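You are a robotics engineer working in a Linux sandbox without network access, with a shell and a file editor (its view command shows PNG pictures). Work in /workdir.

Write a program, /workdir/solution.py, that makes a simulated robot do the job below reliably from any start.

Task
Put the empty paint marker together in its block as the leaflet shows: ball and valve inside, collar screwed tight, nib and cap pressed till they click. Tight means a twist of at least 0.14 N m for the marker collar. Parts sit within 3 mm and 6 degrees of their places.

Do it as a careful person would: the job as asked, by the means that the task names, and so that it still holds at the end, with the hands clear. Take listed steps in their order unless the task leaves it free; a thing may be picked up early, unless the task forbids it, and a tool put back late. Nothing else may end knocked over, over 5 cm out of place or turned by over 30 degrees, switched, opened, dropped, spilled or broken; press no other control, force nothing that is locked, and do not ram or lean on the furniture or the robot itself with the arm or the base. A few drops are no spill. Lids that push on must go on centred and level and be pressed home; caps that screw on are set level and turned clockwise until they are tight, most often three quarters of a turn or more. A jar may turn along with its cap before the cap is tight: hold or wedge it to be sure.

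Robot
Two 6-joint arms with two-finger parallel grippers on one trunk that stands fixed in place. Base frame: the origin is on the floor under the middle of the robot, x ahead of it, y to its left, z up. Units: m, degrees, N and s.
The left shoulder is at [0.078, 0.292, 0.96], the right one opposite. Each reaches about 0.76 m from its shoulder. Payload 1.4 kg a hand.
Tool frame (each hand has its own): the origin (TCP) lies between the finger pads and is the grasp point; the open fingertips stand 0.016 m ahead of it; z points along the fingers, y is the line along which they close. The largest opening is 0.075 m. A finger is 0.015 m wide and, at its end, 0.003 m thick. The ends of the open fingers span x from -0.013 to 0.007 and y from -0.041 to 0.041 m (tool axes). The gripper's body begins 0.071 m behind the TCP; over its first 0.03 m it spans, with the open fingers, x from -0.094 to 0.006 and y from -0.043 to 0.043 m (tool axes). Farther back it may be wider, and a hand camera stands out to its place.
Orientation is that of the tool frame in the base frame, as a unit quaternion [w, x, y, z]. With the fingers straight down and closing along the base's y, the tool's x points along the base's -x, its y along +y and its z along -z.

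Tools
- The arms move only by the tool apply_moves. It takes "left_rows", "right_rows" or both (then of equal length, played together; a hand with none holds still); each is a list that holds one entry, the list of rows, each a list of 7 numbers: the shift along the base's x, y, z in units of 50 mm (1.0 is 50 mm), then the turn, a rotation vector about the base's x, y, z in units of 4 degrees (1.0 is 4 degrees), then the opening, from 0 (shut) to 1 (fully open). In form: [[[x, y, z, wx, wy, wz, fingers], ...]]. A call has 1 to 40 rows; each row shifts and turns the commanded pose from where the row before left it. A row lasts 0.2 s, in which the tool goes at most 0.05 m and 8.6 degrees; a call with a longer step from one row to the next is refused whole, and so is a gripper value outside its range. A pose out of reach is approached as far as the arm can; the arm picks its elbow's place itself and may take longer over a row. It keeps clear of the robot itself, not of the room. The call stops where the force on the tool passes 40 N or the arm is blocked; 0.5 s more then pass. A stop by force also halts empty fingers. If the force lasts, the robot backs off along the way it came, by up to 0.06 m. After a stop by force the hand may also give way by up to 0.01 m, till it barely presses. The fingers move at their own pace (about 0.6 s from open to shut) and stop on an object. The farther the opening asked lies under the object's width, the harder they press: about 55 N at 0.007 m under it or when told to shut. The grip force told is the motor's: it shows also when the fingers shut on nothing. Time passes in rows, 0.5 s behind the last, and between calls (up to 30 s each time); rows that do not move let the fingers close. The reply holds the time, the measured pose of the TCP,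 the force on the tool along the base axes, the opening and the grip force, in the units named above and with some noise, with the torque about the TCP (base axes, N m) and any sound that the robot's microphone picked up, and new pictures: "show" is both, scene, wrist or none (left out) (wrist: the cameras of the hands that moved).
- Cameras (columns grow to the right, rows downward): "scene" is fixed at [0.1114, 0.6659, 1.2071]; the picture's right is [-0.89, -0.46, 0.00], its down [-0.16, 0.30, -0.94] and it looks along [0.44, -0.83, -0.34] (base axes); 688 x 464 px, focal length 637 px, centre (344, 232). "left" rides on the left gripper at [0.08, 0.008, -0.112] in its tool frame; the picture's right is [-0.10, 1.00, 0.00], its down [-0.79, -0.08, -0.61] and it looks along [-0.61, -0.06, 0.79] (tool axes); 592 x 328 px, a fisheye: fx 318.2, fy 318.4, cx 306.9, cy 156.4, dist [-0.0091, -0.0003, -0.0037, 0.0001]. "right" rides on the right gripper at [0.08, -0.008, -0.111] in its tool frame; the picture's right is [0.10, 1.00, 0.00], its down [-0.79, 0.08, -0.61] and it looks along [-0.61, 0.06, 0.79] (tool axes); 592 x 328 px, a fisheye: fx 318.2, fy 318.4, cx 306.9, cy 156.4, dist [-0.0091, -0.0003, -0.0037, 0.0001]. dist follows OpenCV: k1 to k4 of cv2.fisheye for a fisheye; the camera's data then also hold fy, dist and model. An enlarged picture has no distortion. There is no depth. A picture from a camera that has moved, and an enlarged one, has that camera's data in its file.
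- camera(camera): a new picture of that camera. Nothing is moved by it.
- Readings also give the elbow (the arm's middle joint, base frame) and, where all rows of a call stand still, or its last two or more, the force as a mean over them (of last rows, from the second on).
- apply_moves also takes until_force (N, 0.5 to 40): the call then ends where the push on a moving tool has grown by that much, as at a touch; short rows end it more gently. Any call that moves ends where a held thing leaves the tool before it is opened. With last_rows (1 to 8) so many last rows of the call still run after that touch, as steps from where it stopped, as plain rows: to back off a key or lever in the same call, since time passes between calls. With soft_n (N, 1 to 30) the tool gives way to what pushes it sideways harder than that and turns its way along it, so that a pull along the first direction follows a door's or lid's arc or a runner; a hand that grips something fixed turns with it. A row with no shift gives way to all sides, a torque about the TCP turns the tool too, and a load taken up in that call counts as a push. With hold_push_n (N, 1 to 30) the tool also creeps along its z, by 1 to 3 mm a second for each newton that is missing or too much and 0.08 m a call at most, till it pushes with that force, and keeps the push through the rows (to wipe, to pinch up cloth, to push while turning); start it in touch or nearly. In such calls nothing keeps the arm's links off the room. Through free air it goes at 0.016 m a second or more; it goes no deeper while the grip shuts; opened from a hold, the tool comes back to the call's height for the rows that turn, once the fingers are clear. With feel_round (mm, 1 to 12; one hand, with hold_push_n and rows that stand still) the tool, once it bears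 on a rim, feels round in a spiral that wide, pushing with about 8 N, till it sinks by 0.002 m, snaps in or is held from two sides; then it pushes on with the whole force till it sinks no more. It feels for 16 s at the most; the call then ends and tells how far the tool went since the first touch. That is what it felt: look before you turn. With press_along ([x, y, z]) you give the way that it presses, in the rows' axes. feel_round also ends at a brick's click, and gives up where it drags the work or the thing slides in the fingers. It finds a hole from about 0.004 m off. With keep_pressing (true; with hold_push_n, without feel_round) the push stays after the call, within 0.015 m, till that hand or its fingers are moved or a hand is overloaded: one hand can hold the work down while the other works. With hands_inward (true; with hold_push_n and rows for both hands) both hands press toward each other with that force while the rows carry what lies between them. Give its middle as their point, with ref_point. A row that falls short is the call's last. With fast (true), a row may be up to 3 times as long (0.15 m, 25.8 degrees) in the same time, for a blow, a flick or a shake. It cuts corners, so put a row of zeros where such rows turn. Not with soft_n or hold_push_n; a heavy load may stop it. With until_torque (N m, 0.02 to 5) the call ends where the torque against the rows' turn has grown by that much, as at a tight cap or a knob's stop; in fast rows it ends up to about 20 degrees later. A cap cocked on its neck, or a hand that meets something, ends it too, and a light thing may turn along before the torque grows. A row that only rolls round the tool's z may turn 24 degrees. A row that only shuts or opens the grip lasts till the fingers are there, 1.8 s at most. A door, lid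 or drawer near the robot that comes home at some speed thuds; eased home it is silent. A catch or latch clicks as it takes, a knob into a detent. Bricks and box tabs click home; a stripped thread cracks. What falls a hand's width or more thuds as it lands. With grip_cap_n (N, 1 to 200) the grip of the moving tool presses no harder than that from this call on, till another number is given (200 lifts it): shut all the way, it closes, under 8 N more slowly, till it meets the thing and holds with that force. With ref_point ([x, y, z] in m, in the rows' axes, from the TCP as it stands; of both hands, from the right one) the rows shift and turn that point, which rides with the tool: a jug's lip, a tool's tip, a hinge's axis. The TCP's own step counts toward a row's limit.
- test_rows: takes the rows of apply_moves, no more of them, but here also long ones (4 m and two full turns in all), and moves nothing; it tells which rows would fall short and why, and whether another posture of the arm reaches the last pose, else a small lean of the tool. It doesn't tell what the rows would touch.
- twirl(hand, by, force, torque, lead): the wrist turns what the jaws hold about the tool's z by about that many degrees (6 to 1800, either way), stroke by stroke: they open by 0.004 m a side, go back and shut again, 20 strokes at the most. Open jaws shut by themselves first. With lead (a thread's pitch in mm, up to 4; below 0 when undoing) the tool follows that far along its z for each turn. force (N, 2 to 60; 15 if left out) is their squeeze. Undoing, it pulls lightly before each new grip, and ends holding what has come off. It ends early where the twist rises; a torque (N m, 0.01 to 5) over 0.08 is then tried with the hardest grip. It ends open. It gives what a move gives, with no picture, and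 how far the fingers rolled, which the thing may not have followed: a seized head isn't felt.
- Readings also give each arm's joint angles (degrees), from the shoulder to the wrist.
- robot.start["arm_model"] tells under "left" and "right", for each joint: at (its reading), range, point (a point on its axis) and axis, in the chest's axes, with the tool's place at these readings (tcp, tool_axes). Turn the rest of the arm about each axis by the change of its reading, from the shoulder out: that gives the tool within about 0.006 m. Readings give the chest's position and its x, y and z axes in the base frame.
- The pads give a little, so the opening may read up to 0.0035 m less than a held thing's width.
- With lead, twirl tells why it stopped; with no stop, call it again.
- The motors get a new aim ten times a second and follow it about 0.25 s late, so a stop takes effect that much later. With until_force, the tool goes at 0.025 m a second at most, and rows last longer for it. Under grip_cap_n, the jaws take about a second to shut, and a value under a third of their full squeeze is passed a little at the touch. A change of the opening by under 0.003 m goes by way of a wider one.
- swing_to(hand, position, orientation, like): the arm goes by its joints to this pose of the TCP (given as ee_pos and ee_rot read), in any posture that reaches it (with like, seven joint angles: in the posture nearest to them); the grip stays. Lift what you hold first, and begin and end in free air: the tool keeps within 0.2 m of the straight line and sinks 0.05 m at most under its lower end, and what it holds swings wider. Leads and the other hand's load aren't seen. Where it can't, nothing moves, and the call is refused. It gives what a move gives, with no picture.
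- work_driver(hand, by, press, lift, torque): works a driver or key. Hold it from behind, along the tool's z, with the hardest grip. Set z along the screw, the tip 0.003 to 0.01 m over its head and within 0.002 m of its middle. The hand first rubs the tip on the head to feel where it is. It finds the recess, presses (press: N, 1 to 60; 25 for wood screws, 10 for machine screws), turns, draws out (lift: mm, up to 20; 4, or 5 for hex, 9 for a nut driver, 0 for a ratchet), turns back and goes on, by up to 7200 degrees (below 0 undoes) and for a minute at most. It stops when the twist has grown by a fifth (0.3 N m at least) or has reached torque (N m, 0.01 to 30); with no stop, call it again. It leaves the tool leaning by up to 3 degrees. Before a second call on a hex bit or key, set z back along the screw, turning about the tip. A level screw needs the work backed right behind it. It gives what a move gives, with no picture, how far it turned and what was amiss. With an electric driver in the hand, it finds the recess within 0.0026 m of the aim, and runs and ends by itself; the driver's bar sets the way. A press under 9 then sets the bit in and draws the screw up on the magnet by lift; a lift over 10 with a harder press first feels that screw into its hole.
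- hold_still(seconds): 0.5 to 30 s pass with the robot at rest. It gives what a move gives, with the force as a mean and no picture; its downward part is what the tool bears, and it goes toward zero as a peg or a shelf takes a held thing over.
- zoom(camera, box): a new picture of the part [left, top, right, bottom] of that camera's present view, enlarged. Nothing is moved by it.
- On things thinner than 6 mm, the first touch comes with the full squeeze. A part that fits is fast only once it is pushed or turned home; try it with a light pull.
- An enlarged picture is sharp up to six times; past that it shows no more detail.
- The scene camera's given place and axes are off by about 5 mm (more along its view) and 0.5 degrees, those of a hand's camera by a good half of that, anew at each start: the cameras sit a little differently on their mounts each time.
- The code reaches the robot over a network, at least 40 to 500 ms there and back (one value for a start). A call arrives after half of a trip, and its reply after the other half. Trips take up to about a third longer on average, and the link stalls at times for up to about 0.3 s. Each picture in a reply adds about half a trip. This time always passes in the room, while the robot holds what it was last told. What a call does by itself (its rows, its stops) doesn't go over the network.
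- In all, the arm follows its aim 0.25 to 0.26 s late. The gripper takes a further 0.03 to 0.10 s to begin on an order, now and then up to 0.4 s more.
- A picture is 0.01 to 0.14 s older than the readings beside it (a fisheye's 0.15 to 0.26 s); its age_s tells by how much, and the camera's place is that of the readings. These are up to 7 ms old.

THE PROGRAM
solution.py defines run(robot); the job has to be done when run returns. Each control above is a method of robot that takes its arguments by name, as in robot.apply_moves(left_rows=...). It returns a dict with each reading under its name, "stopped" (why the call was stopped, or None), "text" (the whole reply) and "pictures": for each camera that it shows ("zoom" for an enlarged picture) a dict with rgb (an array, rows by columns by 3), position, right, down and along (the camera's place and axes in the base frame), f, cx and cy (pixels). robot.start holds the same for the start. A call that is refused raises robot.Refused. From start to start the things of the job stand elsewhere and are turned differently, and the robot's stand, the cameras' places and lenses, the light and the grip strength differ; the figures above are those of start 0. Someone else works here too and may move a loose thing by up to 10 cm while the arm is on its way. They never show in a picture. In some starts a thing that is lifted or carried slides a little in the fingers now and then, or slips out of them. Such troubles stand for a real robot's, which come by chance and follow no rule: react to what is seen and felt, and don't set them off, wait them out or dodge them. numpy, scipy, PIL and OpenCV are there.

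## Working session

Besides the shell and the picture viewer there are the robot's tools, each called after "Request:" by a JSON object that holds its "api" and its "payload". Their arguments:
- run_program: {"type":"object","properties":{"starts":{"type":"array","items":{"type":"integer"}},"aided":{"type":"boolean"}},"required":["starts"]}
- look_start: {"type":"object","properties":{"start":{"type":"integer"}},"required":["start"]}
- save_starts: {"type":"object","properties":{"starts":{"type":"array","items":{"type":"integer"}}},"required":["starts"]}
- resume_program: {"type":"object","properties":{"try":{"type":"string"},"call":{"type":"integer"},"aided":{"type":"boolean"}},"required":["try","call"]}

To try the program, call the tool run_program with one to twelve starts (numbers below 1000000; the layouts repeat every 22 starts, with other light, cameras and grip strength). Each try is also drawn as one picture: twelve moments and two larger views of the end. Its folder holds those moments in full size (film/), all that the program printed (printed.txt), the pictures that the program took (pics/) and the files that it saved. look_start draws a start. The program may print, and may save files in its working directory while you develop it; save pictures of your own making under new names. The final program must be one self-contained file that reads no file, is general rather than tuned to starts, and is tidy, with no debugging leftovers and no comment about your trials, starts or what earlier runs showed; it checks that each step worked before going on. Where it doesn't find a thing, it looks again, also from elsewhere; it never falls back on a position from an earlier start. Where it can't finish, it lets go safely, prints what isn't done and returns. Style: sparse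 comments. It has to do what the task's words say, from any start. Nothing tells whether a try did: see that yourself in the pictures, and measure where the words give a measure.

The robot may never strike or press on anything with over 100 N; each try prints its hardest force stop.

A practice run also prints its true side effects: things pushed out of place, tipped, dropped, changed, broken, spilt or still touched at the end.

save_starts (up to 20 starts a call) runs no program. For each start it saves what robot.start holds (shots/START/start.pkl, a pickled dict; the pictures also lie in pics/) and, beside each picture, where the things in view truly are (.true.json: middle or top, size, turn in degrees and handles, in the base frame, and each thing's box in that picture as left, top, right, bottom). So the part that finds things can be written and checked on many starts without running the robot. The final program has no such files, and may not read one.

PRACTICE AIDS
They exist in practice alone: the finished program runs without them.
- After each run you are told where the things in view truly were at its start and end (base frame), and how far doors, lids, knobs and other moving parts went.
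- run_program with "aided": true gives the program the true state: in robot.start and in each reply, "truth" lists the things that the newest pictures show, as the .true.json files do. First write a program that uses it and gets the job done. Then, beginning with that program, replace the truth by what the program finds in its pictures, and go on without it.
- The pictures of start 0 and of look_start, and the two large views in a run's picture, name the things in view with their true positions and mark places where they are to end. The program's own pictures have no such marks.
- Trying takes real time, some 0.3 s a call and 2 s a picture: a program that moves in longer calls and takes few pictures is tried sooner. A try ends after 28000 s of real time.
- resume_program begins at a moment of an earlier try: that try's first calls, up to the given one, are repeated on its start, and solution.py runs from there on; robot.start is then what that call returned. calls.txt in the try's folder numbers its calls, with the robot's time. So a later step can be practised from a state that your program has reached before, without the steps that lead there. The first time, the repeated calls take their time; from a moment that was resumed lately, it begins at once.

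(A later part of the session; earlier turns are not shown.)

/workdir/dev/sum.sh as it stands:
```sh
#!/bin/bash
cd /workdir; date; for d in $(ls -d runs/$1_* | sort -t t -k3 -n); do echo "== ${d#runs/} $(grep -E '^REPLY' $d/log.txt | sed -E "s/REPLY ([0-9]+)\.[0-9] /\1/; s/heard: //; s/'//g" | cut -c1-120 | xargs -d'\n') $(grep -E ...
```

Request:
{"api": "run_program", "payload": {"starts": [2,5,8,9,11,12,13,14,15,17,18,19]}}

```text
start 2: the program ran to its end; ended at 849 s after 581 calls; force stops 0; side effects: none; picture: runs/031_start2/film.png
truly, at the start (base frame, m): mixing ball middle [0.52, -0.199, 0.763], turned -63.0 degrees; marker valve middle [0.546, 0.131, 0.775], turned -43.0 degrees; marker collar middle [0.674, -0.161, 0.753], turned -87.0 degrees; felt nib middle [0.475, 0.096, 0.757], turned -178.0 degrees; jumbo marker cap middle [0.503, 0.179, 0.782], turned -72.0 degrees; empty marker barrel middle [0.56, -0.01, 0.81], turned -90.0 degrees; marker filling board middle [0.56, -0.01, 0.767], turned -90.0 degrees
truly, at the end (base frame, m): marker valve middle [0.56, -0.009, 0.857], turned -90.0 degrees; marker collar middle [0.56, -0.009, 0.871], turned -103.0 degrees; felt nib middle [0.56, -0.009, 0.895], turned -104.0 degrees; jumbo marker cap middle [0.56, -0.009, 0.893], turned -89.0 degrees

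start 5: the program ran to its end; ended at 1749 s after 1027 calls; force stops 0; side effects: none; picture: runs/031_start5/film.png
truly, at the start (base frame, m): mixing ball middle [0.366, -0.187, 0.763], turned -40.0 degrees; marker valve middle [0.34, -0.057, 0.757], turned -34.0 degrees; marker collar middle [0.496, -0.177, 0.753], turned 29.0 degrees; felt nib middle [0.407, 0.024, 0.745], turned -135.0 degrees; jumbo marker cap middle [0.623, -0.032, 0.753], turned -138.0 degrees; empty marker barrel middle [0.424, -0.085, 0.81], turned -135.0 degrees; marker filling board middle [0.424, -0.085, 0.767], turned -135.0 degrees; paint marker leaflet middle [0.664, -0.201, 0.873], turned -130.0 degrees
truly, at the end (base frame, m): mixing ball middle [0.423, -0.087, 0.766], turned -19.0 degrees; marker valve middle [0.425, -0.085, 0.857], turned -37.0 degrees; marker collar middle [0.425, -0.084, 0.871], turned 107.0 degrees; felt nib middle [0.425, -0.084, 0.895], turned 107.0 degrees; jumbo marker cap middle [0.425, -0.084, 0.893], turned 17.0 degrees; empty marker barrel middle [0.425, -0.084, 0.81], turned -137.0 degrees; paint marker leaflet middle [0.664, -0.201, 0.873], turned -130.0 degrees; marker filling board middle [0.425, -0.084, 0.767], turned -135.0 degrees
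the collar does not run down its thread
the nib is no longer where it was

start 8: the program ran to its end; ended at 1088 s after 547 calls; force stops 0; side effects: none; picture: runs/031_start8/film.png
truly, at the start (base frame, m): marker valve middle [0.465, 0.044, 0.775], turned -134.0 degrees; marker collar middle [0.663, -0.057, 0.753], turned -117.0 degrees; felt nib middle [0.392, 0.093, 0.775], turned -17.0 degrees; jumbo marker cap middle [0.511, -0.075, 0.782], turned 5.0 degrees; empty marker barrel middle [0.438, 0.071, 0.81], turned -45.0 degrees; marker filling board middle [0.438, 0.071, 0.767], turned -45.0 degrees; paint marker leaflet middle [0.595, 0.27, 0.873], turned -56.0 degrees
truly, at the end (base frame, m): marker valve middle [0.438, 0.071, 0.857], turned 146.0 degrees; marker collar middle [0.438, 0.072, 0.871], turned 156.0 degrees; felt nib middle [0.438, 0.072, 0.895], turned -24.0 degrees; jumbo marker cap middle [0.438, 0.072, 0.893], turned 13.0 degrees; paint marker leaflet middle [0.595, 0.27, 0.873], turned -56.0 degrees; empty marker barrel middle [0.438, 0.072, 0.81], turned -44.0 degrees; marker filling board middle [0.438, 0.072, 0.767], turned -45.0 degrees

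start 9: the program ran to its end; ended at 1689 s after 953 calls; force stops 0; side effects: none; picture: runs/031_start9/film.png
truly, at the start (base frame, m): mixing ball middle [0.575, -0.012, 0.763], turned -111.0 degrees; marker valve middle [0.485, -0.148, 0.748], turned -161.0 degrees; marker collar middle [0.426, 0.084, 0.753], turned -126.0 degrees; felt nib middle [0.355, -0.02, 0.757], turned 90.0 degrees; jumbo marker cap middle [0.231, -0.113, 0.754], turned 40.0 degrees; empty marker barrel middle [0.424, -0.085, 0.81], turned -135.0 degrees; marker filling board middle [0.424, -0.085, 0.767], turned -135.0 degrees; paint marker leaflet middle [0.572, -0.354, 0.873], turned -132.0 degrees
truly, at the end (base frame, m): marker valve middle [0.424, -0.084, 0.857], turned 42.0 degrees; marker collar middle [0.424, -0.085, 0.871], turned 34.0 degrees; felt nib middle [0.424, -0.085, 0.895], turned 34.0 degrees; jumbo marker cap middle [0.425, -0.085, 0.894], turned -63.0 degrees; paint marker leaflet middle [0.572, -0.354, 0.873], turned -132.0 degrees; empty marker barrel middle [0.424, -0.085, 0.81], turned -137.0 degrees; marker filling board middle [0.425, -0.085, 0.767], turned -135.0 degrees
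the right hand does not get to its place
the right hand does not get to its place
the right hand does not get to its place
the right hand does not get to its place
the right hand does not get to its place
the right hand does not get to its place
FAILED cap

start 11: the program ran to its end; ended at 831 s after 566 calls; force stops 0; side effects: none; picture: runs/031_start11/film.png
truly, at the start (base frame, m): mixing ball middle [0.565, 0.003, 0.763], turned -163.0 degrees; marker valve middle [0.574, 0.288, 0.775], turned -111.0 degrees; marker collar middle [0.497, 0.137, 0.78], turned -102.0 degrees; felt nib middle [0.418, 0.189, 0.757], turned -74.0 degrees; jumbo marker cap middle [0.398, 0.128, 0.753], turned 91.0 degrees; empty marker barrel middle [0.51, 0.09, 0.81], turned -90.0 degrees; marker filling board middle [0.51, 0.09, 0.767], turned -90.0 degrees
truly, at the end (base frame, m): marker valve middle [0.511, 0.094, 0.857], turned -141.0 degrees; marker collar middle [0.511, 0.094, 0.871], turned -44.0 degrees; felt nib middle [0.511, 0.094, 0.895], turned -44.0 degrees; jumbo marker cap middle [0.511, 0.094, 0.893], turned -134.0 degrees; empty marker barrel middle [0.511, 0.094, 0.81], turned -90.0 degrees; marker filling board middle [0.512, 0.093, 0.767], turned -90.0 degrees

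start 12: the program ran to its end; ended at 1652 s after 817 calls; force stops 0; side effects: none; picture: runs/031_start12/film.png
truly, at the start (base frame, m): mixing ball middle [0.503, 0.025, 0.763], turned -13.0 degrees; marker valve middle [0.443, 0.045, 0.757], turned 122.0 degrees; marker collar middle [0.348, 0.009, 0.753], turned 58.0 degrees; felt nib middle [0.325, -0.01, 0.745], turned 110.0 degrees; jumbo marker cap middle [0.414, -0.142, 0.782], turned -153.0 degrees; empty marker barrel middle [0.424, -0.085, 0.81], turned -135.0 degrees; marker filling board middle [0.424, -0.085, 0.767], turned -135.0 degrees; paint marker leaflet middle [0.628, -0.257, 0.873], turned -133.0 degrees
truly, at the end (base frame, m): marker valve middle [0.424, -0.085, 0.857], turned 107.0 degrees; marker collar middle [0.424, -0.085, 0.871], turned -131.0 degrees; felt nib middle [0.424, -0.085, 0.895], turned -130.0 degrees; jumbo marker cap middle [0.424, -0.085, 0.893], turned -133.0 degrees; paint marker leaflet middle [0.628, -0.257, 0.873], turned -133.0 degrees; empty marker barrel middle [0.424, -0.085, 0.81], turned -134.0 degrees; marker filling board middle [0.424, -0.085, 0.767], turned -135.0 degrees
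the collar does not run down its thread
the right arm was stopped: stopped in row 15 (right hand): the held thing left the tool; the commanded pose is now the measured one

start 13: the program ran to its end; ended at 1690 s after 1120 calls; force stops 0; side effects: none; picture: runs/031_start13/film.png
truly, at the start (base frame, m): mixing ball middle [0.404, 0.17, 0.763], turned 9.0 degrees; marker valve middle [0.511, -0.023, 0.775], turned -43.0 degrees; marker collar middle [0.529, 0.148, 0.753], turned 140.0 degrees; felt nib middle [0.304, 0.037, 0.757], turned -117.0 degrees; jumbo marker cap middle [0.56, 0.011, 0.782], turned -158.0 degrees; empty marker barrel middle [0.438, 0.071, 0.81], turned -45.0 degrees; marker filling board middle [0.438, 0.071, 0.767], turned -45.0 degrees; paint marker leaflet middle [0.58, 0.296, 0.873], turned -51.0 degrees
truly, at the end (base frame, m): mixing ball middle [0.437, 0.065, 0.766], turned -8.0 degrees; marker valve middle [0.438, 0.07, 0.857], turned 75.0 degrees; marker collar middle [0.438, 0.07, 0.871], turned 74.0 degrees; felt nib middle [0.438, 0.07, 0.895], turned -105.0 degrees; jumbo marker cap middle [0.438, 0.07, 0.893], turned -141.0 degrees; paint marker leaflet middle [0.58, 0.296, 0.873], turned -51.0 degrees; empty marker barrel middle [0.438, 0.07, 0.81], turned -45.0 degrees; marker filling board middle [0.438, 0.07, 0.767], turned -45.0 degrees
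the left arm was stopped: stopped in row 34 (left hand): the arm was blocked (arm near the robot's body); the commanded pose is now the measured one
the left hand does not get to its place
the left hand does not get to its place
the left hand does not get to its place

start 14: the program ran to its end; ended at 841 s after 550 calls; force stops 0; side effects: none; picture: runs/031_start14/film.png
truly, at the start (base frame, m): mixing ball middle [0.48, 0.033, 0.763], turned 110.0 degrees; marker valve middle [0.457, 0.097, 0.775], turned -41.0 degrees; marker collar middle [0.604, -0.093, 0.78], turned -16.0 degrees; felt nib middle [0.461, -0.044, 0.757], turned -79.0 degrees; jumbo marker cap middle [0.494, 0.199, 0.764], turned -18.0 degrees; empty marker barrel middle [0.509, 0.071, 0.81], turned -45.0 degrees; marker filling board middle [0.509, 0.071, 0.767], turned -45.0 degrees
truly, at the end (base frame, m): marker valve middle [0.509, 0.072, 0.857], turned -47.0 degrees; marker collar middle [0.509, 0.072, 0.871], turned -1.0 degrees; felt nib middle [0.509, 0.072, 0.895], turned -1.0 degrees; jumbo marker cap middle [0.509, 0.072, 0.893], turned -33.0 degrees; empty marker barrel middle [0.509, 0.072, 0.81], turned -45.0 degrees; marker filling board middle [0.509, 0.072, 0.767], turned -45.0 degrees; paint marker leaflet middle [0.752, 0.236, 0.873], turned -41.0 degrees

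start 15: the program ran to its end; ended at 993 s after 539 calls; force stops 0; side effects: none; picture: runs/031_start15/film.png
truly, at the start (base frame, m): marker valve middle [0.579, 0.135, 0.775], turned -46.0 degrees; marker collar middle [0.459, -0.088, 0.753], turned 89.0 degrees; felt nib middle [0.465, 0.001, 0.757], turned -19.0 degrees; jumbo marker cap middle [0.524, -0.301, 0.753], turned -173.0 degrees; empty marker barrel middle [0.56, -0.06, 0.81], turned -90.0 degrees; marker filling board middle [0.56, -0.06, 0.767], turned -90.0 degrees
truly, at the end (base frame, m): marker valve middle [0.559, -0.059, 0.857], turned -64.0 degrees; marker collar middle [0.56, -0.059, 0.871], turned 16.0 degrees; felt nib middle [0.56, -0.059, 0.895], turned 16.0 degrees; jumbo marker cap middle [0.56, -0.059, 0.893], turned -47.0 degrees; empty marker barrel middle [0.56, -0.059, 0.81], turned -93.0 degrees

start 17: the program ran to its end; ended at 958 s after 641 calls; force stops 0; side effects: none; picture: runs/031_start17/film.png
truly, at the start (base frame, m): mixing ball middle [0.463, -0.151, 0.763], turned -123.0 degrees; marker valve middle [0.466, 0.036, 0.775], turned 27.0 degrees; marker collar middle [0.458, -0.094, 0.78], turned -164.0 degrees; felt nib middle [0.5, -0.002, 0.775], turned 168.0 degrees; jumbo marker cap middle [0.54, -0.128, 0.782], turned -92.0 degrees; empty marker barrel middle [0.51, 0.04, 0.81], turned -90.0 degrees; marker filling board middle [0.51, 0.04, 0.767], turned -90.0 degrees
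truly, at the end (base frame, m): marker valve middle [0.51, 0.041, 0.857], turned 3.0 degrees; marker collar middle [0.51, 0.041, 0.871], turned -142.0 degrees; felt nib middle [0.51, 0.041, 0.895], turned 39.0 degrees; jumbo marker cap middle [0.51, 0.041, 0.893], turned -69.0 degrees; empty marker barrel middle [0.51, 0.041, 0.81], turned -88.0 degrees

start 18: the program ran to its end; ended at 827 s after 567 calls; force stops 0; side effects: none; picture: runs/031_start18/film.png
truly, at the start (base frame, m): mixing ball middle [0.481, 0.088, 0.763], turned -103.0 degrees; marker valve middle [0.53, -0.023, 0.775], turned 133.0 degrees; marker collar middle [0.458, 0.164, 0.762], turned -120.0 degrees; felt nib middle [0.442, -0.078, 0.757], turned -100.0 degrees; jumbo marker cap middle [0.452, -0.012, 0.782], turned -15.0 degrees; empty marker barrel middle [0.438, 0.071, 0.81], turned -45.0 degrees; marker filling board middle [0.438, 0.071, 0.767], turned -45.0 degrees; paint marker leaflet middle [0.616, 0.28, 0.873], turned -41.0 degrees
truly, at the end (base frame, m): marker valve middle [0.438, 0.07, 0.857], turned 152.0 degrees; marker collar middle [0.438, 0.071, 0.871], turned -137.0 degrees; felt nib middle [0.438, 0.071, 0.895], turned -138.0 degrees; jumbo marker cap middle [0.438, 0.071, 0.893], turned -3.0 degrees; paint marker leaflet middle [0.616, 0.28, 0.873], turned -41.0 degrees; empty marker barrel middle [0.438, 0.071, 0.81], turned -46.0 degrees; marker filling board middle [0.438, 0.071, 0.767], turned -45.0 degrees

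start 19: the program ran to its end; ended at 895 s after 624 calls; force stops 0; side effects: none; picture: runs/031_start19/film.png
truly, at the start (base frame, m): mixing ball middle [0.565, 0.225, 0.763], turned 59.0 degrees; marker valve middle [0.434, 0.211, 0.757], turned 126.0 degrees; marker collar middle [0.564, 0.018, 0.78], turned 152.0 degrees; felt nib middle [0.513, 0.096, 0.775], turned -123.0 degrees; jumbo marker cap middle [0.487, 0.211, 0.782], turned 154.0 degrees; empty marker barrel middle [0.51, 0.04, 0.81], turned -90.0 degrees; marker filling board middle [0.51, 0.04, 0.767], turned -90.0 degrees
truly, at the end (base frame, m): marker valve middle [0.51, 0.04, 0.857], turned 113.0 degrees; marker collar middle [0.51, 0.04, 0.871], turned 93.0 degrees; jumbo marker cap middle [0.51, 0.04, 0.893], turned 138.0 degrees; empty marker barrel middle [0.51, 0.04, 0.81], turned -92.0 degrees
```

```bash
cd /workdir && dev/sum.sh 031
```

```text
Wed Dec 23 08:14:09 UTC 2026
== 031_start2 120[thud] 704[snap] 837[snap] DONE True
== 031_start5 138[thud] 1501[snap] 1737[snap] DONE True
  1 TROUBLE the collar does not run down its thread [screw]
  1 TROUBLE the nib is no longer where it was [put_in, fetch, pick, recheck]
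== 031_start8 170[thud] 936[snap] 1073[snap] DONE True
== 031_start9 166[thud] 905[snap] FAILED cap
  1 TROUBLE the right hand does not get to its place [put_in, enter, aim, centre, settle]
  1 TROUBLE the right hand does not get to its place [put_in, fetch, pick, settle]
  4 TROUBLE the right hand does not get to its place [press, settle]
== 031_start11 126[thud] 687[snap] 820[snap] DONE True
== 031_start12 180[thud] 935[stopped in row 15 (right hand): the held thing left the tool; the commanded pose is now the measured one] 1280[snap] 1638[snap] DONE True
  1 TROUBLE the collar does not run down its thread [screw]
  1 TROUBLE the right arm was stopped: stopped in row 15 (right hand): the held thing left the tool; the commanded pose is now the measured one [screw, sweep, follow,
== 031_start13 126[thud] 424["stopped in row 34 (left hand): the arm was blocked (arm near the robots body); the commanded pose is now the measur 1036[snap] 1679[snap] DONE True
  1 TROUBLE the left arm was stopped: stopped in row 34 (left hand): the arm was blocked (arm near the robots body); the commanded pose is now the measured one [put_i
  1 TROUBLE the left hand does not get to its place [put_in, enter, aim, centre, settle]
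  1 TROUBLE the left hand does not get to its place [put_in, enter, centre, settle]
  1 TROUBLE the left hand does not get to its place [put_in, enter, aim, centre, settle]
== 031_start14 140[thud] 717[snap] 829[snap] DONE True
== 031_start15 175[thud] 811[snap] 979[snap] DONE True
== 031_start17 124[thud] 810[snap] 946[snap] DONE True
== 031_start18 141[thud] 703[snap] 816[snap] DONE True
== 031_start19 133[thud] 764[snap] 884[snap] DONE True
```

```bash
cd /workdir && ls && wc -l dev/{kin,vis,shapes,find,parts,arm,bench,survey,plan,job,dbg,e15,main}.py && cat dev/arm.py
```

```text
dev
pics
runs
shots
solution.py
start0
   141 dev/kin.py
   220 dev/vis.py
    84 dev/shapes.py
    96 dev/find.py
   191 dev/parts.py
   230 dev/arm.py
   282 dev/bench.py
   149 dev/survey.py
   221 dev/plan.py
   453 dev/job.py
    58 dev/dbg.py
    22 dev/e15.py
    10 dev/main.py
  2157 total


# ---------------------------------------------------------------- one arm

class Trouble(Exception):
    """A step did not work out."""


def camera_pose(picture):
    u, _, vt = np.linalg.svd(np.array([picture['right'], picture['down'], picture['along']]).T)
    return frame(u @ vt, picture['position'])


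@functools.lru_cache(maxsize=None)
def hand_spheres(opening, eye):
    """Spheres (x, y, z, r) that cover the hand; its opening and its camera's y are in mm."""
    z, heel, thick = np.array(FINGER, float)[::-1].T
    rows = []
    for h in (16, 12, 8, 3, -3, -9, -17, -26, -36, -44, -51, -66):
        back, t = np.interp(h, z, heel), np.interp(h, z, thick)
        for x in np.linspace(6, back, int((6 - back) / (4 if h > 0 else 9)) + 1):
            rows += [(x, side * (opening / 2 + y), h, 0) for side in (-1, 1) for y in (0, t)]
    rows += [(x, y, -78, 12) for x in (-84, -64, -44, -24, -4) for y in (-34, -12, 12, 34)]
    rows += [(x, y, -62, 7) for x in range(-90, 1, 15) for y in (-36, 36)]
    rows += [(-44, 0, h, 33) for h in (-105, -130, -155, -180)] + [(-82, y, -100, 16) for y in (-8, 8)]
    return np.array(rows + [(x, eye * x / 80, -122, 10) for x in range(-5, 70, 14)] + [(87, eye, -122, 17)]) * MM


class Arm:
    """Moves one arm past its joints' friction and keeps a model of where its hand truly is."""

    PLAY = np.array([[0.38, 1.2, 0.8, 0.95, 0.7, 0.65], [0.38, 1.55, 1.3, 1.0, 0.7, 0.7]]) * DEG
    STIFFNESS = np.array([80.0, 80.0, 80.0, 10.0, 10.0, 10.0])
    SCATTER = np.array([0.07, 0.12, 0.14, 0.09, 0.06, 0.06]) * DEG
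    BIAS = np.r_[np.array([1.5, 1.0, 1.0, 2.5, 2.0, 2.5]) * DEG, [0.0012] * 3, [0.3 * DEG] * 3, [0.012] * 3,
                 0.02, 0.02, 0.05, 0.05]

    def __init__(self, robot, name):
        start = robot.start
        self.robot, self.name = robot, name
        self.kin = Kinematics(start['arm_model'][name], np.round(start['chest position'], 3))
        self.heard, self.shunned = '', []
        self.read(start)
        self.command, self.aim = self.kin.fk(self.q), self.q
        self.jaw = self.opening
        self.play, self.kick = self.PLAY.copy(), np.tile([2.4, 1.6, 1.5, 1.5, 1.6, 1.65], (2, 1))
        self.mount = inv(self.command) @ camera_pose(start['pictures'][name])
        self.bias, self.doubt = np.zeros(len(self.BIAS)), np.diag(self.BIAS ** 2)
        self.checked_at = self.q
        self.load = self.exit = self.mate = None

    def read(self, reply):
        self.q = read_joints(self.kin, reply, self.name)
        self.opening, self.squeeze = reply[self.name + '_opening'], reply[self.name + '_finger_force']
        self.force = np.array(reply.get(self.name + '_mean force', reply[self.name + '_force']))
        self.torque = np.array(reply[self.name + '_torque'])
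        self.reply = reply

    def pose(self, q=None, bias=None):
        q, b = self.q if q is None else q, self.bias if bias is None else bias
        sag = np.r_[0, b[15:], 0] * (self.kin.jacobian(q)[1][2] + [0, 0.42, 0.28, 0.06, 0, 0])
        return frame(None, b[12:15]) @ self.kin.fk(q + b[:6] + sag) @ nudge(np.eye(4), b[6:12])

    def reach(self, T, margin=4 * DEG):
        """Rough joint readings for a true pose, or None if it is out of reach."""
        b = self.bias
        q = self.kin.rough_ik(frame(None, -b[12:15]) @ T @ inv(nudge(np.eye(4), b[6:12])))
        if q is None:
            return None
        q = q - b[:6]
        return q if self.slack(q) > margin else None

    def slack(self, q):
        """How far a posture is from the joints' ends, a straight elbow and a folded wrist."""
        kin = self.kin
        return min((q - kin.low).min(), (kin.high - q).min(), (q[2] + kin.bend - 8 * DEG) / 3,
                   (math.pi / 2 - abs(q[4] - math.pi / 2)) / 3)

    def joints(self, T, q):
        for _ in range(4):
            J = self.kin.jacobian(q + self.bias[:6])[1]
            q = q + np.linalg.solve(J.T @ J + 1e-5 * np.eye(6), J.T @ gap(self.pose(q), T))
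        return np.clip(q, self.kin.low + DEG, self.kin.high - DEG)

    def spheres(self, q, opening, load=None, pose=None):
        T, _, p = self.kin.chain(q + self.bias[:6])
        wrist = apply(T, self.kin.wrist)
        links = np.vstack([np.linspace(p[1], p[2], 5)[1:], np.linspace(p[2], p[3], 6)[1:],
                           wrist + 0.06 * unit(p[4] - wrist)]) + self.bias[12:15]
        T = frame(None, self.bias[12:15]) @ T @ nudge(np.eye(4), self.bias[6:12]) if pose is None else pose
        hand = hand_spheres(round(opening / MM), 8 if self.name == 'left' else -8)
        if load:
            hand = np.vstack([hand, np.pad(apply(load[1], load[0].shape.points[::2]), ((0, 0), (0, 1)))])
        return np.vstack([np.c_[links, np.full(len(links), 0.047)], np.c_[apply(T, hand[:, :3]), hand[:, 3]]])

    def camera_model(self):
        """The camera's pose, how it depends on the biases, and its covariance."""
        C = self.pose() @ self.mount
        H = np.stack([gap(C, self.pose(None, self.bias + d) @ self.mount) / 1e-4
                      for d in np.eye(len(self.bias)) * 1e-4], 1)
        drift = min(np.linalg.norm(self.q - self.checked_at), 0.7)
        self.doubt[:6, :6] += np.eye(6) * drift * (0.06 * DEG) ** 2
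        self.checked_at = self.q
        J = H[:, :6]
        return C, H, H @ self.doubt @ H.T + J @ J.T * (0.04 * DEG) ** 2 + np.diag([1e-8] * 6)

    def correct(self, H, S, shift, info):
        gain = self.doubt @ H.T @ np.linalg.inv(S)
        self.bias = self.bias + gain @ shift
        self.doubt = self.doubt - gain @ (S - np.linalg.inv(np.linalg.inv(S) + info)) @ gain.T

    def send(self, aims, **options):
        """Plays joint aims, one to a row."""
        rows = []
        for q in aims:
            T = self.kin.fk(np.clip(q, self.kin.low + 0.3 * DEG, self.kin.high - 0.3 * DEG))
            d = gap(self.command, T)
            n = int(max(np.linalg.norm(d[:3]) / 0.045, np.linalg.norm(d[3:]) / (8 * DEG))) + 1
            rows += [[*(d[:3] / 0.05 / n), *(d[3:] / (4 * DEG) / n), float(np.clip(self.jaw / FULL, 0, 1))]] * n
            self.command = T
        self.aim = aims[-1]
        for i in range(0, len(rows), 40):
            reply = self.robot.apply_moves(**{self.name + '_rows': [rows[i:i + 40]]}, **options)
            self.read(reply)
            self.mate.read(reply)
            self.heard += str(reply.get('heard', ''))
            trace('sent', self, reply)
            if reply['stopped']:
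                self.command, self.aim = self.kin.fk(self.q), self.q
                raise Trouble(f'the {self.name} arm was stopped: {reply["stopped"]}')

    def lead(self, way):
        """How far each joint's aim has to run ahead of it to move it that way, or to leave it at rest."""
        ahead, behind = self.play
        return (ahead - behind + np.sign(way) * (ahead + behind)) / 2

    def follow(self, path, rest=True, free=True):
        """Runs along joint waypoints, leading each joint by its dead band, which is learnt from moves in free air."""
        start, aims, way = self.q, [], np.zeros(6)
        for before, q in zip([start] + path, path):
            way = np.where(np.abs(q - before) > 0.02 * DEG, np.sign(q - before), way)
            aims.append(q + self.lead(way))
        self.send(aims + aims[-1:] * 2 + [path[-1] + self.lead(0)] * rest)
        if rest and free:
            short = np.clip((path[-1] - self.q) * way, -0.6 * DEG, 0.6 * DEG)
            for j in np.flatnonzero((path[-1] - start) * way > 0.5 * DEG):
                self.play[int(way[j] < 0), j] += 0.35 * short[j]
            self.play = np.clip(self.play, 0.4 * self.PLAY, 1.6 * self.PLAY)

    def effort(self, q, point):
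        """The offsets of the joints' aims that press down on a point with one newton."""
        J = self.kin.jacobian(q + self.bias[:6])[1]
        return J.T @ np.r_[-UP, np.cross(UP, point - self.pose(q)[:3, 3])] / self.STIFFNESS

    def tap(self, dq):
        """Shifts joints by less than their dead band, with one short pulse."""
        start, rest, side = self.q, self.lead(0), (np.int8(dq < 0), np.arange(6))
        self.send([start + rest + (self.lead(dq) - rest) * self.kick[side] + 1.3 * dq, start + rest])
        share = np.clip((self.q - start) / (dq + 1e-9), 0, 2.5)
        self.kick[side] = np.clip(self.kick[side] + (dq != 0) * 0.13 * (1 - share), 0.9, 3.0)

    def glide(self, T, pace=0.008, **manner):
        """Moves straight to a true pose, at that many metres a row."""
        start = self.pose()
        d = gap(start, T)
        n = int(max(np.linalg.norm(d[:3]) / pace, np.linalg.norm(d[3:]) / (pace * 8))) + 1
        self.sweep([nudge(start, d * t) for t in np.linspace(0, 1, n + 1)[1:]], **manner)

    def sweep(self, poses, **manner):
        path = [self.q]
        for T in poses:
            path.append(self.joints(T, path[-1]))
        self.follow(path[1:], **manner)

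    def nod(self, rise):
        """Raises or lowers the hand by the shoulder alone, which keeps it from straying sideways."""
        self.follow([self.q + rise / self.kin.jacobian(self.q)[1][2, 1] * np.eye(6)[1]], free=rise > 0)

    def settle(self, T, point, across, height, done=lambda: False):
        """Brings a point of the hand to its place, each time with as few joints as will do."""
        weight = 1 / np.array([across, across, height] + [1.5 * DEG] * 3)
        tip, lowest = frame(None, point), 0.003
        if self.reach(T, 0.0) is None:
            raise Trouble(f'the {self.name} arm cannot reach its goal')
        for attempt in range(24):
            now = self.pose()
            error = gap(now @ tip, T @ tip)
            # A hand that never gets lower rests on something.
            lowest = np.clip(-error[2], 0, lowest)
            error[2] += lowest * (attempt > 4)
            error *= weight
            size = max(np.linalg.norm(error[:2]), abs(error[2]), np.linalg.norm(error[3:]))
            if size < max(1, attempt / 8) or done():
                trace('settled', self, attempt, error / weight)
                return
            J = self.kin.jacobian(self.q + self.bias[:6])[1]
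            J[:3] += np.cross(J[3:].T, now[:3, :3] @ tip[:3, 3]).T
            J *= weight[:, None]
            options = []
            for used in itertools.product((0.0, 1.0), repeat=6):
                A = J * used
                dq = np.linalg.solve(A.T @ A + np.eye(6) / (5 * DEG) ** 2, A.T @ error)
                cost = ((A @ dq - error) ** 2).sum() + ((A * self.SCATTER) ** 2).sum() + dq @ dq / (5 * DEG) ** 2
                options.append((cost, used, dq))
            dq = min(options[1:])[2]
            if np.abs(dq).max() < 0.7 * DEG and abs(dq[0]) < 0.15 * DEG:
                self.tap(dq)
            else:
                self.follow([self.q + dq])
        trace('settled', self, attempt, error / weight)
        self.shunned.append(self.q)
        raise Trouble(f'the {self.name} hand does not get to its place')

    def grip(self, opening, force=None):
        self.jaw = opening
        self.send([self.aim] * 2, **({} if force is None else {'grip_cap_n': force}))

    def relax(self, opening):
        """Takes the strain out of the joints, then opens the fingers."""
        self.send([self.q + self.lead(0)])
        self.grip(opening, 200)

    def withdraw(self):
        """Lets go and leaves a tight spot by the way that was noted on going in."""
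        self.load = None
        if self.exit:
            opening, shift = self.exit
            self.relax(opening)
            self.glide(shifted(self.pose(), shift), 0.006)
            self.exit = None
```

```bash
cd /workdir && cat dev/job.py
```

```text
# ---------------------------------------------------------------- measuring at the marker

class Gauge:
    def __init__(self, bench):
        self.bench, self.tight = bench, False

    def watch(self, eyes, height):
        """Pictures of the marker at that height, each fitted to the barrel, whose lean is brought up to date."""
        bench, views = self.bench, []
        for eye in eyes:
            known = bool(eye) and bench.look(eye).known
            views.append(bench.look(eye, apply(bench.barrel, height * UP), 0.055))
            views[-1].known |= known or not eye
        rigid = [(BARREL, np.eye(4))] + [(COLLAR.shape, frame(None, COLLAR.seat * UP))] * self.tight
        others = bench.bodies() + [(arm.load[0].shape, arm.pose() @ arm.load[1]) for arm in bench.arms if arm.load]
        gripped = any(arm.jaw == 0 and arm.opening > 0.02 and not arm.load for arm in bench.arms)
        start, play = bench.board, [0.0002, 0.0002, 0.0001]
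        if gripped or not any(view.known for view in views):
            start, play = frame(bench.board[:3, :3], bench.barrel[:3, 3]), [0.002] * 3
        terms = [(view, shape, lambda x, T=T: nudge(start, x) @ T)
                 for view in [v for v in views if v.known] or views for shape, T in rigid]
        fit = fit_edges(terms, play + [0.008, 0.008, 1e-4], 0.005, others, 3)
        bench.barrel = nudge(start, fit.x)
        trace('note', 'watch', fit.x * 1000, fit.support, [v.known for v in views])
        for view in views:
            terms = [(view, shape, lambda x, T=T: shifted(bench.barrel, x) @ T) for shape, T in rigid]
            doubt = 0.0004 if view.known else 0.0015
            fit = fit_edges(terms, [doubt] * 3, 3.75 * doubt, others)
            view.pose = shifted(view.pose, -fit.x)
            view.known |= mean_support(fit) > 0.45
        return [view for view in views if view.known] or views

    def best_fit(self, views, part, starts, prior, least):
        """The part's pose from the first start that fits well, else from the best. None if none fits."""
        best, bodies = (0.0, None), self.bench.bodies()
        for start in starts:
            T, fit = refine(views, part.shape, start, prior, (0.005, 0.002, 0.001), bodies, 3.0 if part is BALL else 7.0)
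            best = max(best, (mean_support(fit), T, fit), key=lambda b: b[0])
            if best[0] > 0.65:
                break
        trace('fitted', part.name, views, part.shape, starts[0], best[1], best[2]) if best[0] else 0
        return best[1] if best[0] > least else None

    def held(self, arm):
        """Measures how a part sits in the fingers over the marker."""
        part, hold = arm.load
        eyes, tips = (arm, arm.mate, None), (0, 10, -10, 22, -22)
        prior = [0.003] * 3 + [0.1, 0.1, 0.1 if part is NIB else 1e-4]
        if part is BALL:
            eyes, tips, prior = [arm], [0], [0.0003, 0.0003, 0.001] + [1e-4] * 3
        views = self.watch(eyes, (arm.pose() @ hold)[2, 3] - self.bench.barrel[2, 3] + part.length / 4)
        pads = arm.pose() @ frame(None, TIPS)
        starts = [nudge(pads, np.r_[-sag * UP, tip * DEG * pads[:3, 1]]) @ frame(None, -np.array(TIPS)) @ hold
                  for sag in (0, 0.004, -0.004) for tip in tips]
        T = self.best_fit(views, part, starts, prior, 0.42)
        if T is None:
            raise Trouble(f'the {part.name} is not seen in the fingers')
        arm.load = part, inv(arm.pose()) @ T

    def seated(self, part, eyes, heights, least=0.42):
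        """How far above its seat a part sits in the marker, looked for at these heights. None if it is not there."""
        bench = self.bench
        seat = inv(bench.barrel) @ bench.base(part) @ frame(None, part.seat * UP)
        views = self.watch(eyes, seat[2, 3] + heights[0] + 0.02)
        starts = [bench.barrel @ shifted(seat, height * UP) for height in heights]
        T = self.best_fit(views, part, starts, [0.0003, 0.0003, 0.003, 0.02, 0.02, 1e-4], least)
        if T is None:
            return None
        bench.fitted[part] = inv(bench.barrel) @ T
        trace('note', 'seated', part.name, (bench.fitted[part][2, 3] - seat[2, 3]) * 1000, bench.fitted[part][:2, 2:].ravel() * 1000)
        return bench.fitted[part][2, 3] - seat[2, 3]

    def face(self, height, distance, pitch):
        """Yields the hands that can look at the marker like that, the nearer first, each once it is there."""
        bench = self.bench
        spot = apply(bench.barrel, height * UP)
        for arm in sorted(bench.arms, key=lambda a: math.dist(a.kin.point[0], spot)):
            bench.park(arm.mate)
            if bench.go_look(arm, spot, distance, pitch * DEG, without=[BOARD, BARREL, *bench.fitted]):
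                yield arm

    def ball(self, arm):
        """Tells whether the ball is seen at the bottom of the barrel."""
        bench = self.bench
        seat = shifted(bench.barrel, BALL.seat * UP)
        bench.look(arm)
        view = bench.look(arm, seat[:3, 3], 0.035)
        fits = [refine([view], BALL.shape, shifted(seat, d), [0.002] * 3 + [1e-4] * 3, (0.003, 0.001), step=4.0)[1]
                for d in lattice(0.004, 0.004)]
        trace('note', 'peek', max(map(mean_support, fits)))
        return max(map(mean_support, fits)) > 0.5

    def slot(self, arm):
        """Finds how the collar's slot is turned. Tells whether it was seen."""
        bench = self.bench
        self.watch([arm], 0.11)
        view = bench.picture(arm, apply(bench.base(NIB), NIB.entry * UP), 0.025)
        disc = np.vstack([circle(r, 45, 72) for r in np.arange(5, 10.1, 0.5)]) * MM
        tone = view.sample(view.soft, view.project(apply(bench.base(NIB), disc)))
        odd = np.minimum(np.abs(np.log((tone + 4) / (np.median(tone[-72:], 0) + 4))).mean(1), 0.4)
        score, yaw = max((np.corrcoef(odd, (np.abs(disc @ rot(yaw * UP))[:, :2] < [0.0079, 0.0054]).all(1))[0, 1], yaw)
                         for yaw in np.arange(0, 180, 2) * DEG)
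        T0 = bench.base(NIB) @ level(0, 0, 0, yaw)
        T, fit = refine([view], SLOT, T0, [0.0003] * 3 + [1e-3, 1e-3, 0.1], (0.001,), step=4.0)
        trace('fitted', 'slot', [view], SLOT, T0, T, fit)
        trace('note', 'slot', score, bearing(T[:3, 0]) / DEG)
        bench.fitted[COLLAR] = level(0, 0, COLLAR.seat, bearing((inv(bench.barrel) @ T)[:3, 0]))
        return score > 0.6


# ---------------------------------------------------------------- the job

class Job:
    def __init__(self, robot):
        self.robot, self.bench = robot, Bench(robot)
        self.scout, self.planner, self.gauge = Scout(self.bench), Planner(self.bench), Gauge(self.bench)
        self.origin, self.handled = None, set()

    def heard(self, sound):
        return any(sound in arm.heard for arm in self.bench.arms)

    def recheck(self, arm, part):
        bench = self.bench
        bench.look(arm)
        view = bench.look(arm, apply(bench.places[part], part.middle), 0.042)
        if view.sees(apply(bench.places[part], part.shape.points), bench.bodies([part, BOARD])).mean() < 0.3:
            return
        T, support = rest_fit([view], part, bench.places[part], bench.bodies())
        trace('fitted', 'recheck', [view], part.shape, bench.places[part], T, Fit(0, 0, support, 0))
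        if support < 0.42:
            raise Trouble(f'the {part.name} is no longer where it was')
        bench.places[part] = T

    def pick(self, part, grasp):
        bench, arm = self.bench, grasp.arm
        trace('note', 'pick', part.name, arm.name, grasp.hold[2], grasp[2:])
        bench.park(arm.mate)
        bench.go(arm, shifted(bench.places[part] @ grasp.hold, grasp.away), grasp.gape)
        self.recheck(arm, part)
        arm.exit = grasp.gape, grasp.away
        arm.glide(shifted(bench.places[part] @ grasp.hold, 0.25 * grasp.away))
        self.recheck(arm, part)
        T = bench.places[part] @ grasp.hold
        arm.glide(T, 0.003, free=False)
        arm.settle(T, (0, 0, 0.012), 0.0008, 0.0008)
        arm.grip(0.0, 12)
        if not 0.7 * grasp.width - 0.001 < arm.opening < grasp.width + 0.005:
            raise Trouble(f'the fingers missed the {part.name}')
        arm.grip(0.0, 15 if part is BALL else 35)
        trace('note', 'gripped', part.name, arm.opening, arm.squeeze)
        self.handled.add(part)
        arm.heard = arm.mate.heard = ''
        self.origin = bench.places.pop(part), grasp
        arm.load = part, inv(arm.pose()) @ self.origin[0]
        arm.glide(shifted(arm.pose(), 0.1 * grasp.away + 0.01 * UP), 0.004)
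        arm.glide(shifted(T, grasp.away))
        arm.exit = None

    def set_down(self, place, grasp):
        bench, arm = self.bench, grasp.arm
        part, hold = arm.load
        T = place @ grasp.hold
        T = shifted(T, max(0.0, apply(place, part.shape.points)[:, 2].min() - apply(T @ hold, part.shape.points)[:, 2].min()) * UP)
        if arm.exit:
            arm.glide(shifted(arm.pose(), arm.exit[1]))
            arm.exit = None
        bench.park(arm.mate)
        bench.go(arm, shifted(T, grasp.away))
        bench.look(arm)
        arm.exit = grasp.gape, grasp.away
        arm.glide(shifted(T, 0.1 * grasp.away + 0.008 * UP))
        arm.glide(shifted(T, -0.0005 * UP), 0.002, free=False)
        bench.places[part] = place
        arm.withdraw()

    def perched(self, part):
        return part in self.bench.places and self.bench.places[part][2, 3] > self.bench.board[2, 3] + 0.07

    def fetch(self, part):
        """Picks a part up so that it can be put in, by way of a better place if need be. Returns the arm."""
        bench, planner = self.bench, self.planner
        for patience in (7, 12, math.inf):
            perched = self.perched(part)
            T = bench.places[part] if perched else self.scout.locate(part)
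            onward = planner.deliverable(part, T)
            cost, grasp = planner.choose(part, T, onward)
            trace('note', 'cost', cost)
            detour = cost > patience and not perched and planner.detour(part, T, onward)
            if not detour:
                break
            self.pick(part, detour[0])
            self.set_down(*detour[1:])
        if grasp is None:
            raise Trouble(f'found no way to pick up the {part.name}')
        self.pick(part, grasp)
        return grasp.arm

    def bring(self, arm, part):
        """Carries a part over the marker and has the other hand watch. Returns the tool's pose by the part's height."""
        bench, watcher = self.bench, arm.mate
        goal = self.planner.delivery(arm, part, inv(arm.load[1]), bench.obstacles(arm, [BARREL, *bench.fitted], False))[1]
        if goal is None:
            raise Trouble(f'the {part.name} cannot be brought over the marker')
        goal = inv(bench.base(part)) @ goal

        def above(height, aside=(0, 0)):
            T = bench.base(part) @ shifted(goal, (*aside, height)) @ inv(arm.load[1])
            if arm.reach(T, 0.0) is None:
                raise Trouble(f'the {part.name} has turned too far in the fingers')
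            return T
        bench.go(arm, above(part.hover + 0.018))
        if part is not BALL:
            spot = apply(bench.base(part), (part.entry - 0.02) * UP)
            own = bearing(spot - apply(arm.pose(), arm.mount[:3, 3]))
            side = min((own + 90 * DEG, own - 90 * DEG), key=lambda a: abs(wrap(a - bearing(spot - watcher.kin.point[0]))))
            bench.go_look(watcher, spot, 0.24, 60 * DEG, side, without=[BARREL, *bench.fitted])
        return above

    def foot(self, arm):
        """Where the held part's foot is, from the place at which it enters."""
        part, hold = arm.load
        return (inv(self.bench.base(part)) @ arm.pose() @ hold)[:3, 3] - part.entry * UP

    def entered(self, arm):
        foot = self.foot(arm)
        return foot[2] < -0.0035 and np.linalg.norm(foot[:2]) < 0.008

    def centre(self, arm, above, aside=(0, 0)):
        part, hold = arm.load
        arm.settle(above(0.0018, aside), hold[:3, 3], 0.6 * part.leeway, 1.2 * part.leeway, lambda: self.entered(arm))

    def aim(self, arm, above):
        """Keeps the held part just over its opening, till the cameras see it centred there."""
        part = arm.load[0]
        for tries in range(5):
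            self.centre(arm, above)
            if self.entered(arm):
                return
            self.gauge.held(arm)
            trace('note', 'aimed', self.foot(arm) * 1000)
            if np.linalg.norm(self.foot(arm)[:2]) < part.leeway + 0.0004 * tries:
                return
        raise Trouble(f'the {part.name} could not be centred')

    def enter(self, arm, above):
        """Dips the held part, lifting it and trying a little aside wherever it catches, till it sinks in."""
        for dips in range(18):
            if dips % 3:
                self.centre(arm, above, 0.0003 * math.sqrt(dips - 1) * np.array([math.cos(2.4 * dips), math.sin(2.4 * dips)]))
            else:
                self.aim(arm, above)
            for _ in range(2):
                if not self.entered(arm):
                    arm.nod(-0.005 - self.foot(arm)[2])
            trace('note', 'dip', self.foot(arm) * 1000, arm.force)
            if self.entered(arm):
                return
            arm.nod(0.0018 - self.foot(arm)[2])
        raise Trouble(f'the {arm.load[0].name} catches on the rim')

    def lower(self, arm, above):
        """Lets the part that has entered down in short steps, as far as it goes easily."""
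        depth, heights = arm.load[0].depth, [1.0] * 3 + [self.foot(arm)[2]]
        while 0.001 - depth < heights[-1] < heights[-4] - 0.001:
            arm.glide(above(max(heights[-1] - 0.004, -depth - 0.001)), 0.001, free=False)
            heights.append(self.foot(arm)[2])
            trace('note', 'lower', self.foot(arm) * 1000, arm.force)

    def confirm(self, part, eyes):
        """Looks whether a part that has left the fingers is in the marker. One that sticks out is noted as loose."""
        bench, gauge = self.bench, self.gauge
        if part is BALL:
            if next(map(gauge.ball, gauge.face(0.008, 0.25, 0)), bool(eyes) and self.heard('thud')):
                bench.fitted[part] = frame(None, part.seat * UP)
            return part in bench.fitted
        heights = [0.007 * (part is COLLAR), *np.arange(0, part.entry - part.seat + 0.003, 0.005)]
        height = gauge.seated(part, eyes or [*itertools.islice(gauge.face(0.11, 0.24, 55), 1), None], heights, 0.5)
        if height is not None and height > part.rest:
            bench.places[part] = bench.barrel @ bench.fitted.pop(part)
        return part in bench.fitted

    def put_in(self, part):
        gauge = self.gauge
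        self.scout.review()
        if part in self.handled and self.confirm(part, None):
            self.bench.places.pop(part, None)
            return
        if part is NIB and not self.perched(part) and not any(map(gauge.slot, gauge.face(0.136, 0.21, 25))):
            raise Trouble('the slot in the collar is not seen')
        arm = self.fetch(part)
        above = self.bring(arm, part)
        arm.glide(above(part.hover), 0.004)
        gauge.held(arm)
        arm.exit = arm.opening + 0.012, 0.03 * UP
        if part is CAP:
            arm.settle(above(part.hover - 0.005), arm.load[1][:3, 3], 0.001, 0.002)
        arm.glide(above(0.003), 0.002)
        if part is BALL:
            self.aim(arm, above)
        else:
            self.enter(arm, above)
            self.lower(arm, above)
        arm.withdraw()
        if not self.confirm(part, (arm, arm.mate, None)):
            raise Trouble(f'the {part.name} did not go in')

    def height(self, part, eyes, guesses):
        """How far above its seat a part in the marker is."""
        height = self.gauge.seated(part, eyes, guesses)
        if height is None:
            del self.bench.fitted[part]
            raise Trouble(f'the {part.name} is not seen in the marker')
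        return height

    def hold_barrel(self, arm, grip):
        bench = self.bench
        back = -0.035 * (bench.barrel @ grip)[:3, 2]
        bench.go(arm, shifted(bench.barrel @ grip, back), 0.042)
        arm.exit = 0.042, back
        for share in (0.4, 0):
            bench.look(arm)
            arm.glide(shifted(bench.barrel @ grip, share * back), 0.004)
        arm.settle(bench.barrel @ grip, TIPS, 0.0007, 0.003)
        arm.grip(0.0, 55)
        if abs(arm.opening - 0.025) > 0.005:
            raise Trouble('the fingers missed the barrel')

    def tighten(self, arm, arc, yaw, last, idle):
        """Turns on in short steps with a firm grip, till the twist is enough or the stroke ends. Returns the yaw."""
        arm.grip(0.0, 42)
        twist = firm = 0.0
        while yaw > last + 2 * DEG and not self.gauge.tight:
            step = (8 if twist < 0.1 else 3) * DEG
            arm.sweep(arc(yaw, yaw - step, 4.1 * DEG), rest=False)
            yaw -= step
            twist = arm.torque[2] - np.interp(yaw, *np.transpose(idle or [(0, 0.1)]))
            firm = firm + step if twist > 0.17 else 0.0
            self.gauge.tight = bool(twist > 0.28 or firm > 20 * DEG)
            trace('note', 'twist', twist, arm.mate.torque[2])
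        return yaw

    def screw(self):
        """Runs the collar down with a grip that slips early, then tightens it by the measured twist."""
        bench, gauge = self.bench, self.gauge
        gauge.tight = False
        self.scout.review()
        holder, grip, turner, tilt, first, last = self.planner.twist()
        self.hold_barrel(holder, grip)

        def stance(yaw):
            aside = apply(bench.fitted[COLLAR], COLLAR.waist * UP) * [1, 1, 0]
            return bench.barrel @ shifted(holding(TURN_AT, yaw, tilt, TIPS), aside)

        def arc(a, b, step=7 * DEG):
            return [stance(yaw) for yaw in np.linspace(a, b, int(abs(b - a) / step) + 2)[1:]]
        bench.go(turner, shifted(stance(first), 0.03 * UP), TURN_GAPE)
        idle, spent, snug = [], 0.0, False
        height = self.height(COLLAR, [turner], [0.007, 0.0, 0.004])
        turner.exit = TURN_GAPE, 0.03 * UP
        turner.glide(stance(first))
        while not gauge.tight and spent < 5 * 2 * math.pi:
            turner.settle(stance(first), TIPS, 0.001, 0.0025)
            yaw = last
            if snug or height < 0.0004:
                yaw = self.tighten(turner, arc, first, last, idle)
            elif idle:
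                turner.grip(0.0, 14)
                turner.sweep(arc(first, last), rest=False)
                snug = turner.torque[2] - idle[0][1] > 0.09 or spent > 3.2 * 2 * math.pi
                trace('note', 'end', turner.torque[2])
            else:
                turner.grip(0.0, 14)
                for end in np.arange(first, last + 0.01, -10 * DEG) - 10 * DEG:
                    turner.sweep(arc(end + 10 * DEG, end), rest=False)
                    idle.insert(0, (end, min(turner.torque[2], 0.12)))
                trace('note', 'idle', np.array(idle)[:, 1])
            spent += first - yaw
            turner.relax(TURN_GAPE)
            if not gauge.tight:
                turner.sweep(arc(yaw, first))
            height = self.height(COLLAR, [turner], [height, 0.0, 0.004])
        if not gauge.tight or height > 0.003:
            raise Trouble('the collar does not run down its thread')
        bench.fitted[COLLAR] = frame(None, COLLAR.seat * UP)
        turner.withdraw()
        holder.withdraw()
        bench.barrel = bench.board.copy()

    def press(self, part):
        """Presses a part down, harder step by step, till it clicks."""
        bench = self.bench
        if self.heard('snap'):
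            return
        grasp = self.planner.pressing(part)
        if grasp is None:
            raise Trouble(f'found no way to press the {part.name}')
        arm = grasp.arm
        bench.park(*bench.arms)
        bench.go(arm, shifted(bench.barrel @ bench.fitted[part] @ grasp.hold, grasp.away), grasp.gape)
        self.height(part, [arm, None], [0.001, 0.006])
        T = bench.barrel @ bench.fitted[part]
        arm.exit = grasp.gape, grasp.away
        arm.glide(T @ grasp.hold, 0.004)
        arm.settle(T @ grasp.hold, PINCHES[0][0], 0.0008, 0.001)
        arm.grip(0.0, 200)
        q = arm.q + arm.lead(0)
        push = arm.effort(arm.q, T[:3, 3])
        for force in range(2, 25, 2):
            arm.send([q + push * force] * 3)
            trace('note', 'press', force, arm.force)
            if self.heard('snap'):
                break
        arm.send([q + push * 2] * 2)
        arm.withdraw()
        self.height(part, [arm, None], [0.0, 0.005])
        if not self.heard('snap'):
            raise Trouble(f'the {part.name} did not click')

    def install(self, part):
        if part not in self.bench.fitted:
            self.put_in(part)
        if part is COLLAR:
            self.screw()
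        elif part.base:
            self.press(part)

    def recover(self):
        """Sets down what is held, unless it is in the marker already, lets go and brings both arms clear."""
        for arm in sorted(self.bench.arms, key=lambda a: -a.pose()[2, 3]):
            if arm.load:
                arm.grip(0.0)
                if arm.opening > 0.004 and not self.entered(arm):
                    self.set_down(*self.origin)
            arm.withdraw()
        self.bench.park(*self.bench.arms)

    def attempt(self, action):
        try:
            action()
        except (Trouble, self.robot.Refused) as trouble:
            print(trouble)
            trace('trouble', trouble)
            return False
        return True

    def persist(self, action, tries=6):
        for _ in range(tries):
            if self.attempt(action):
                return True
            any(self.attempt(self.recover) for _ in range(3))
        return False
```

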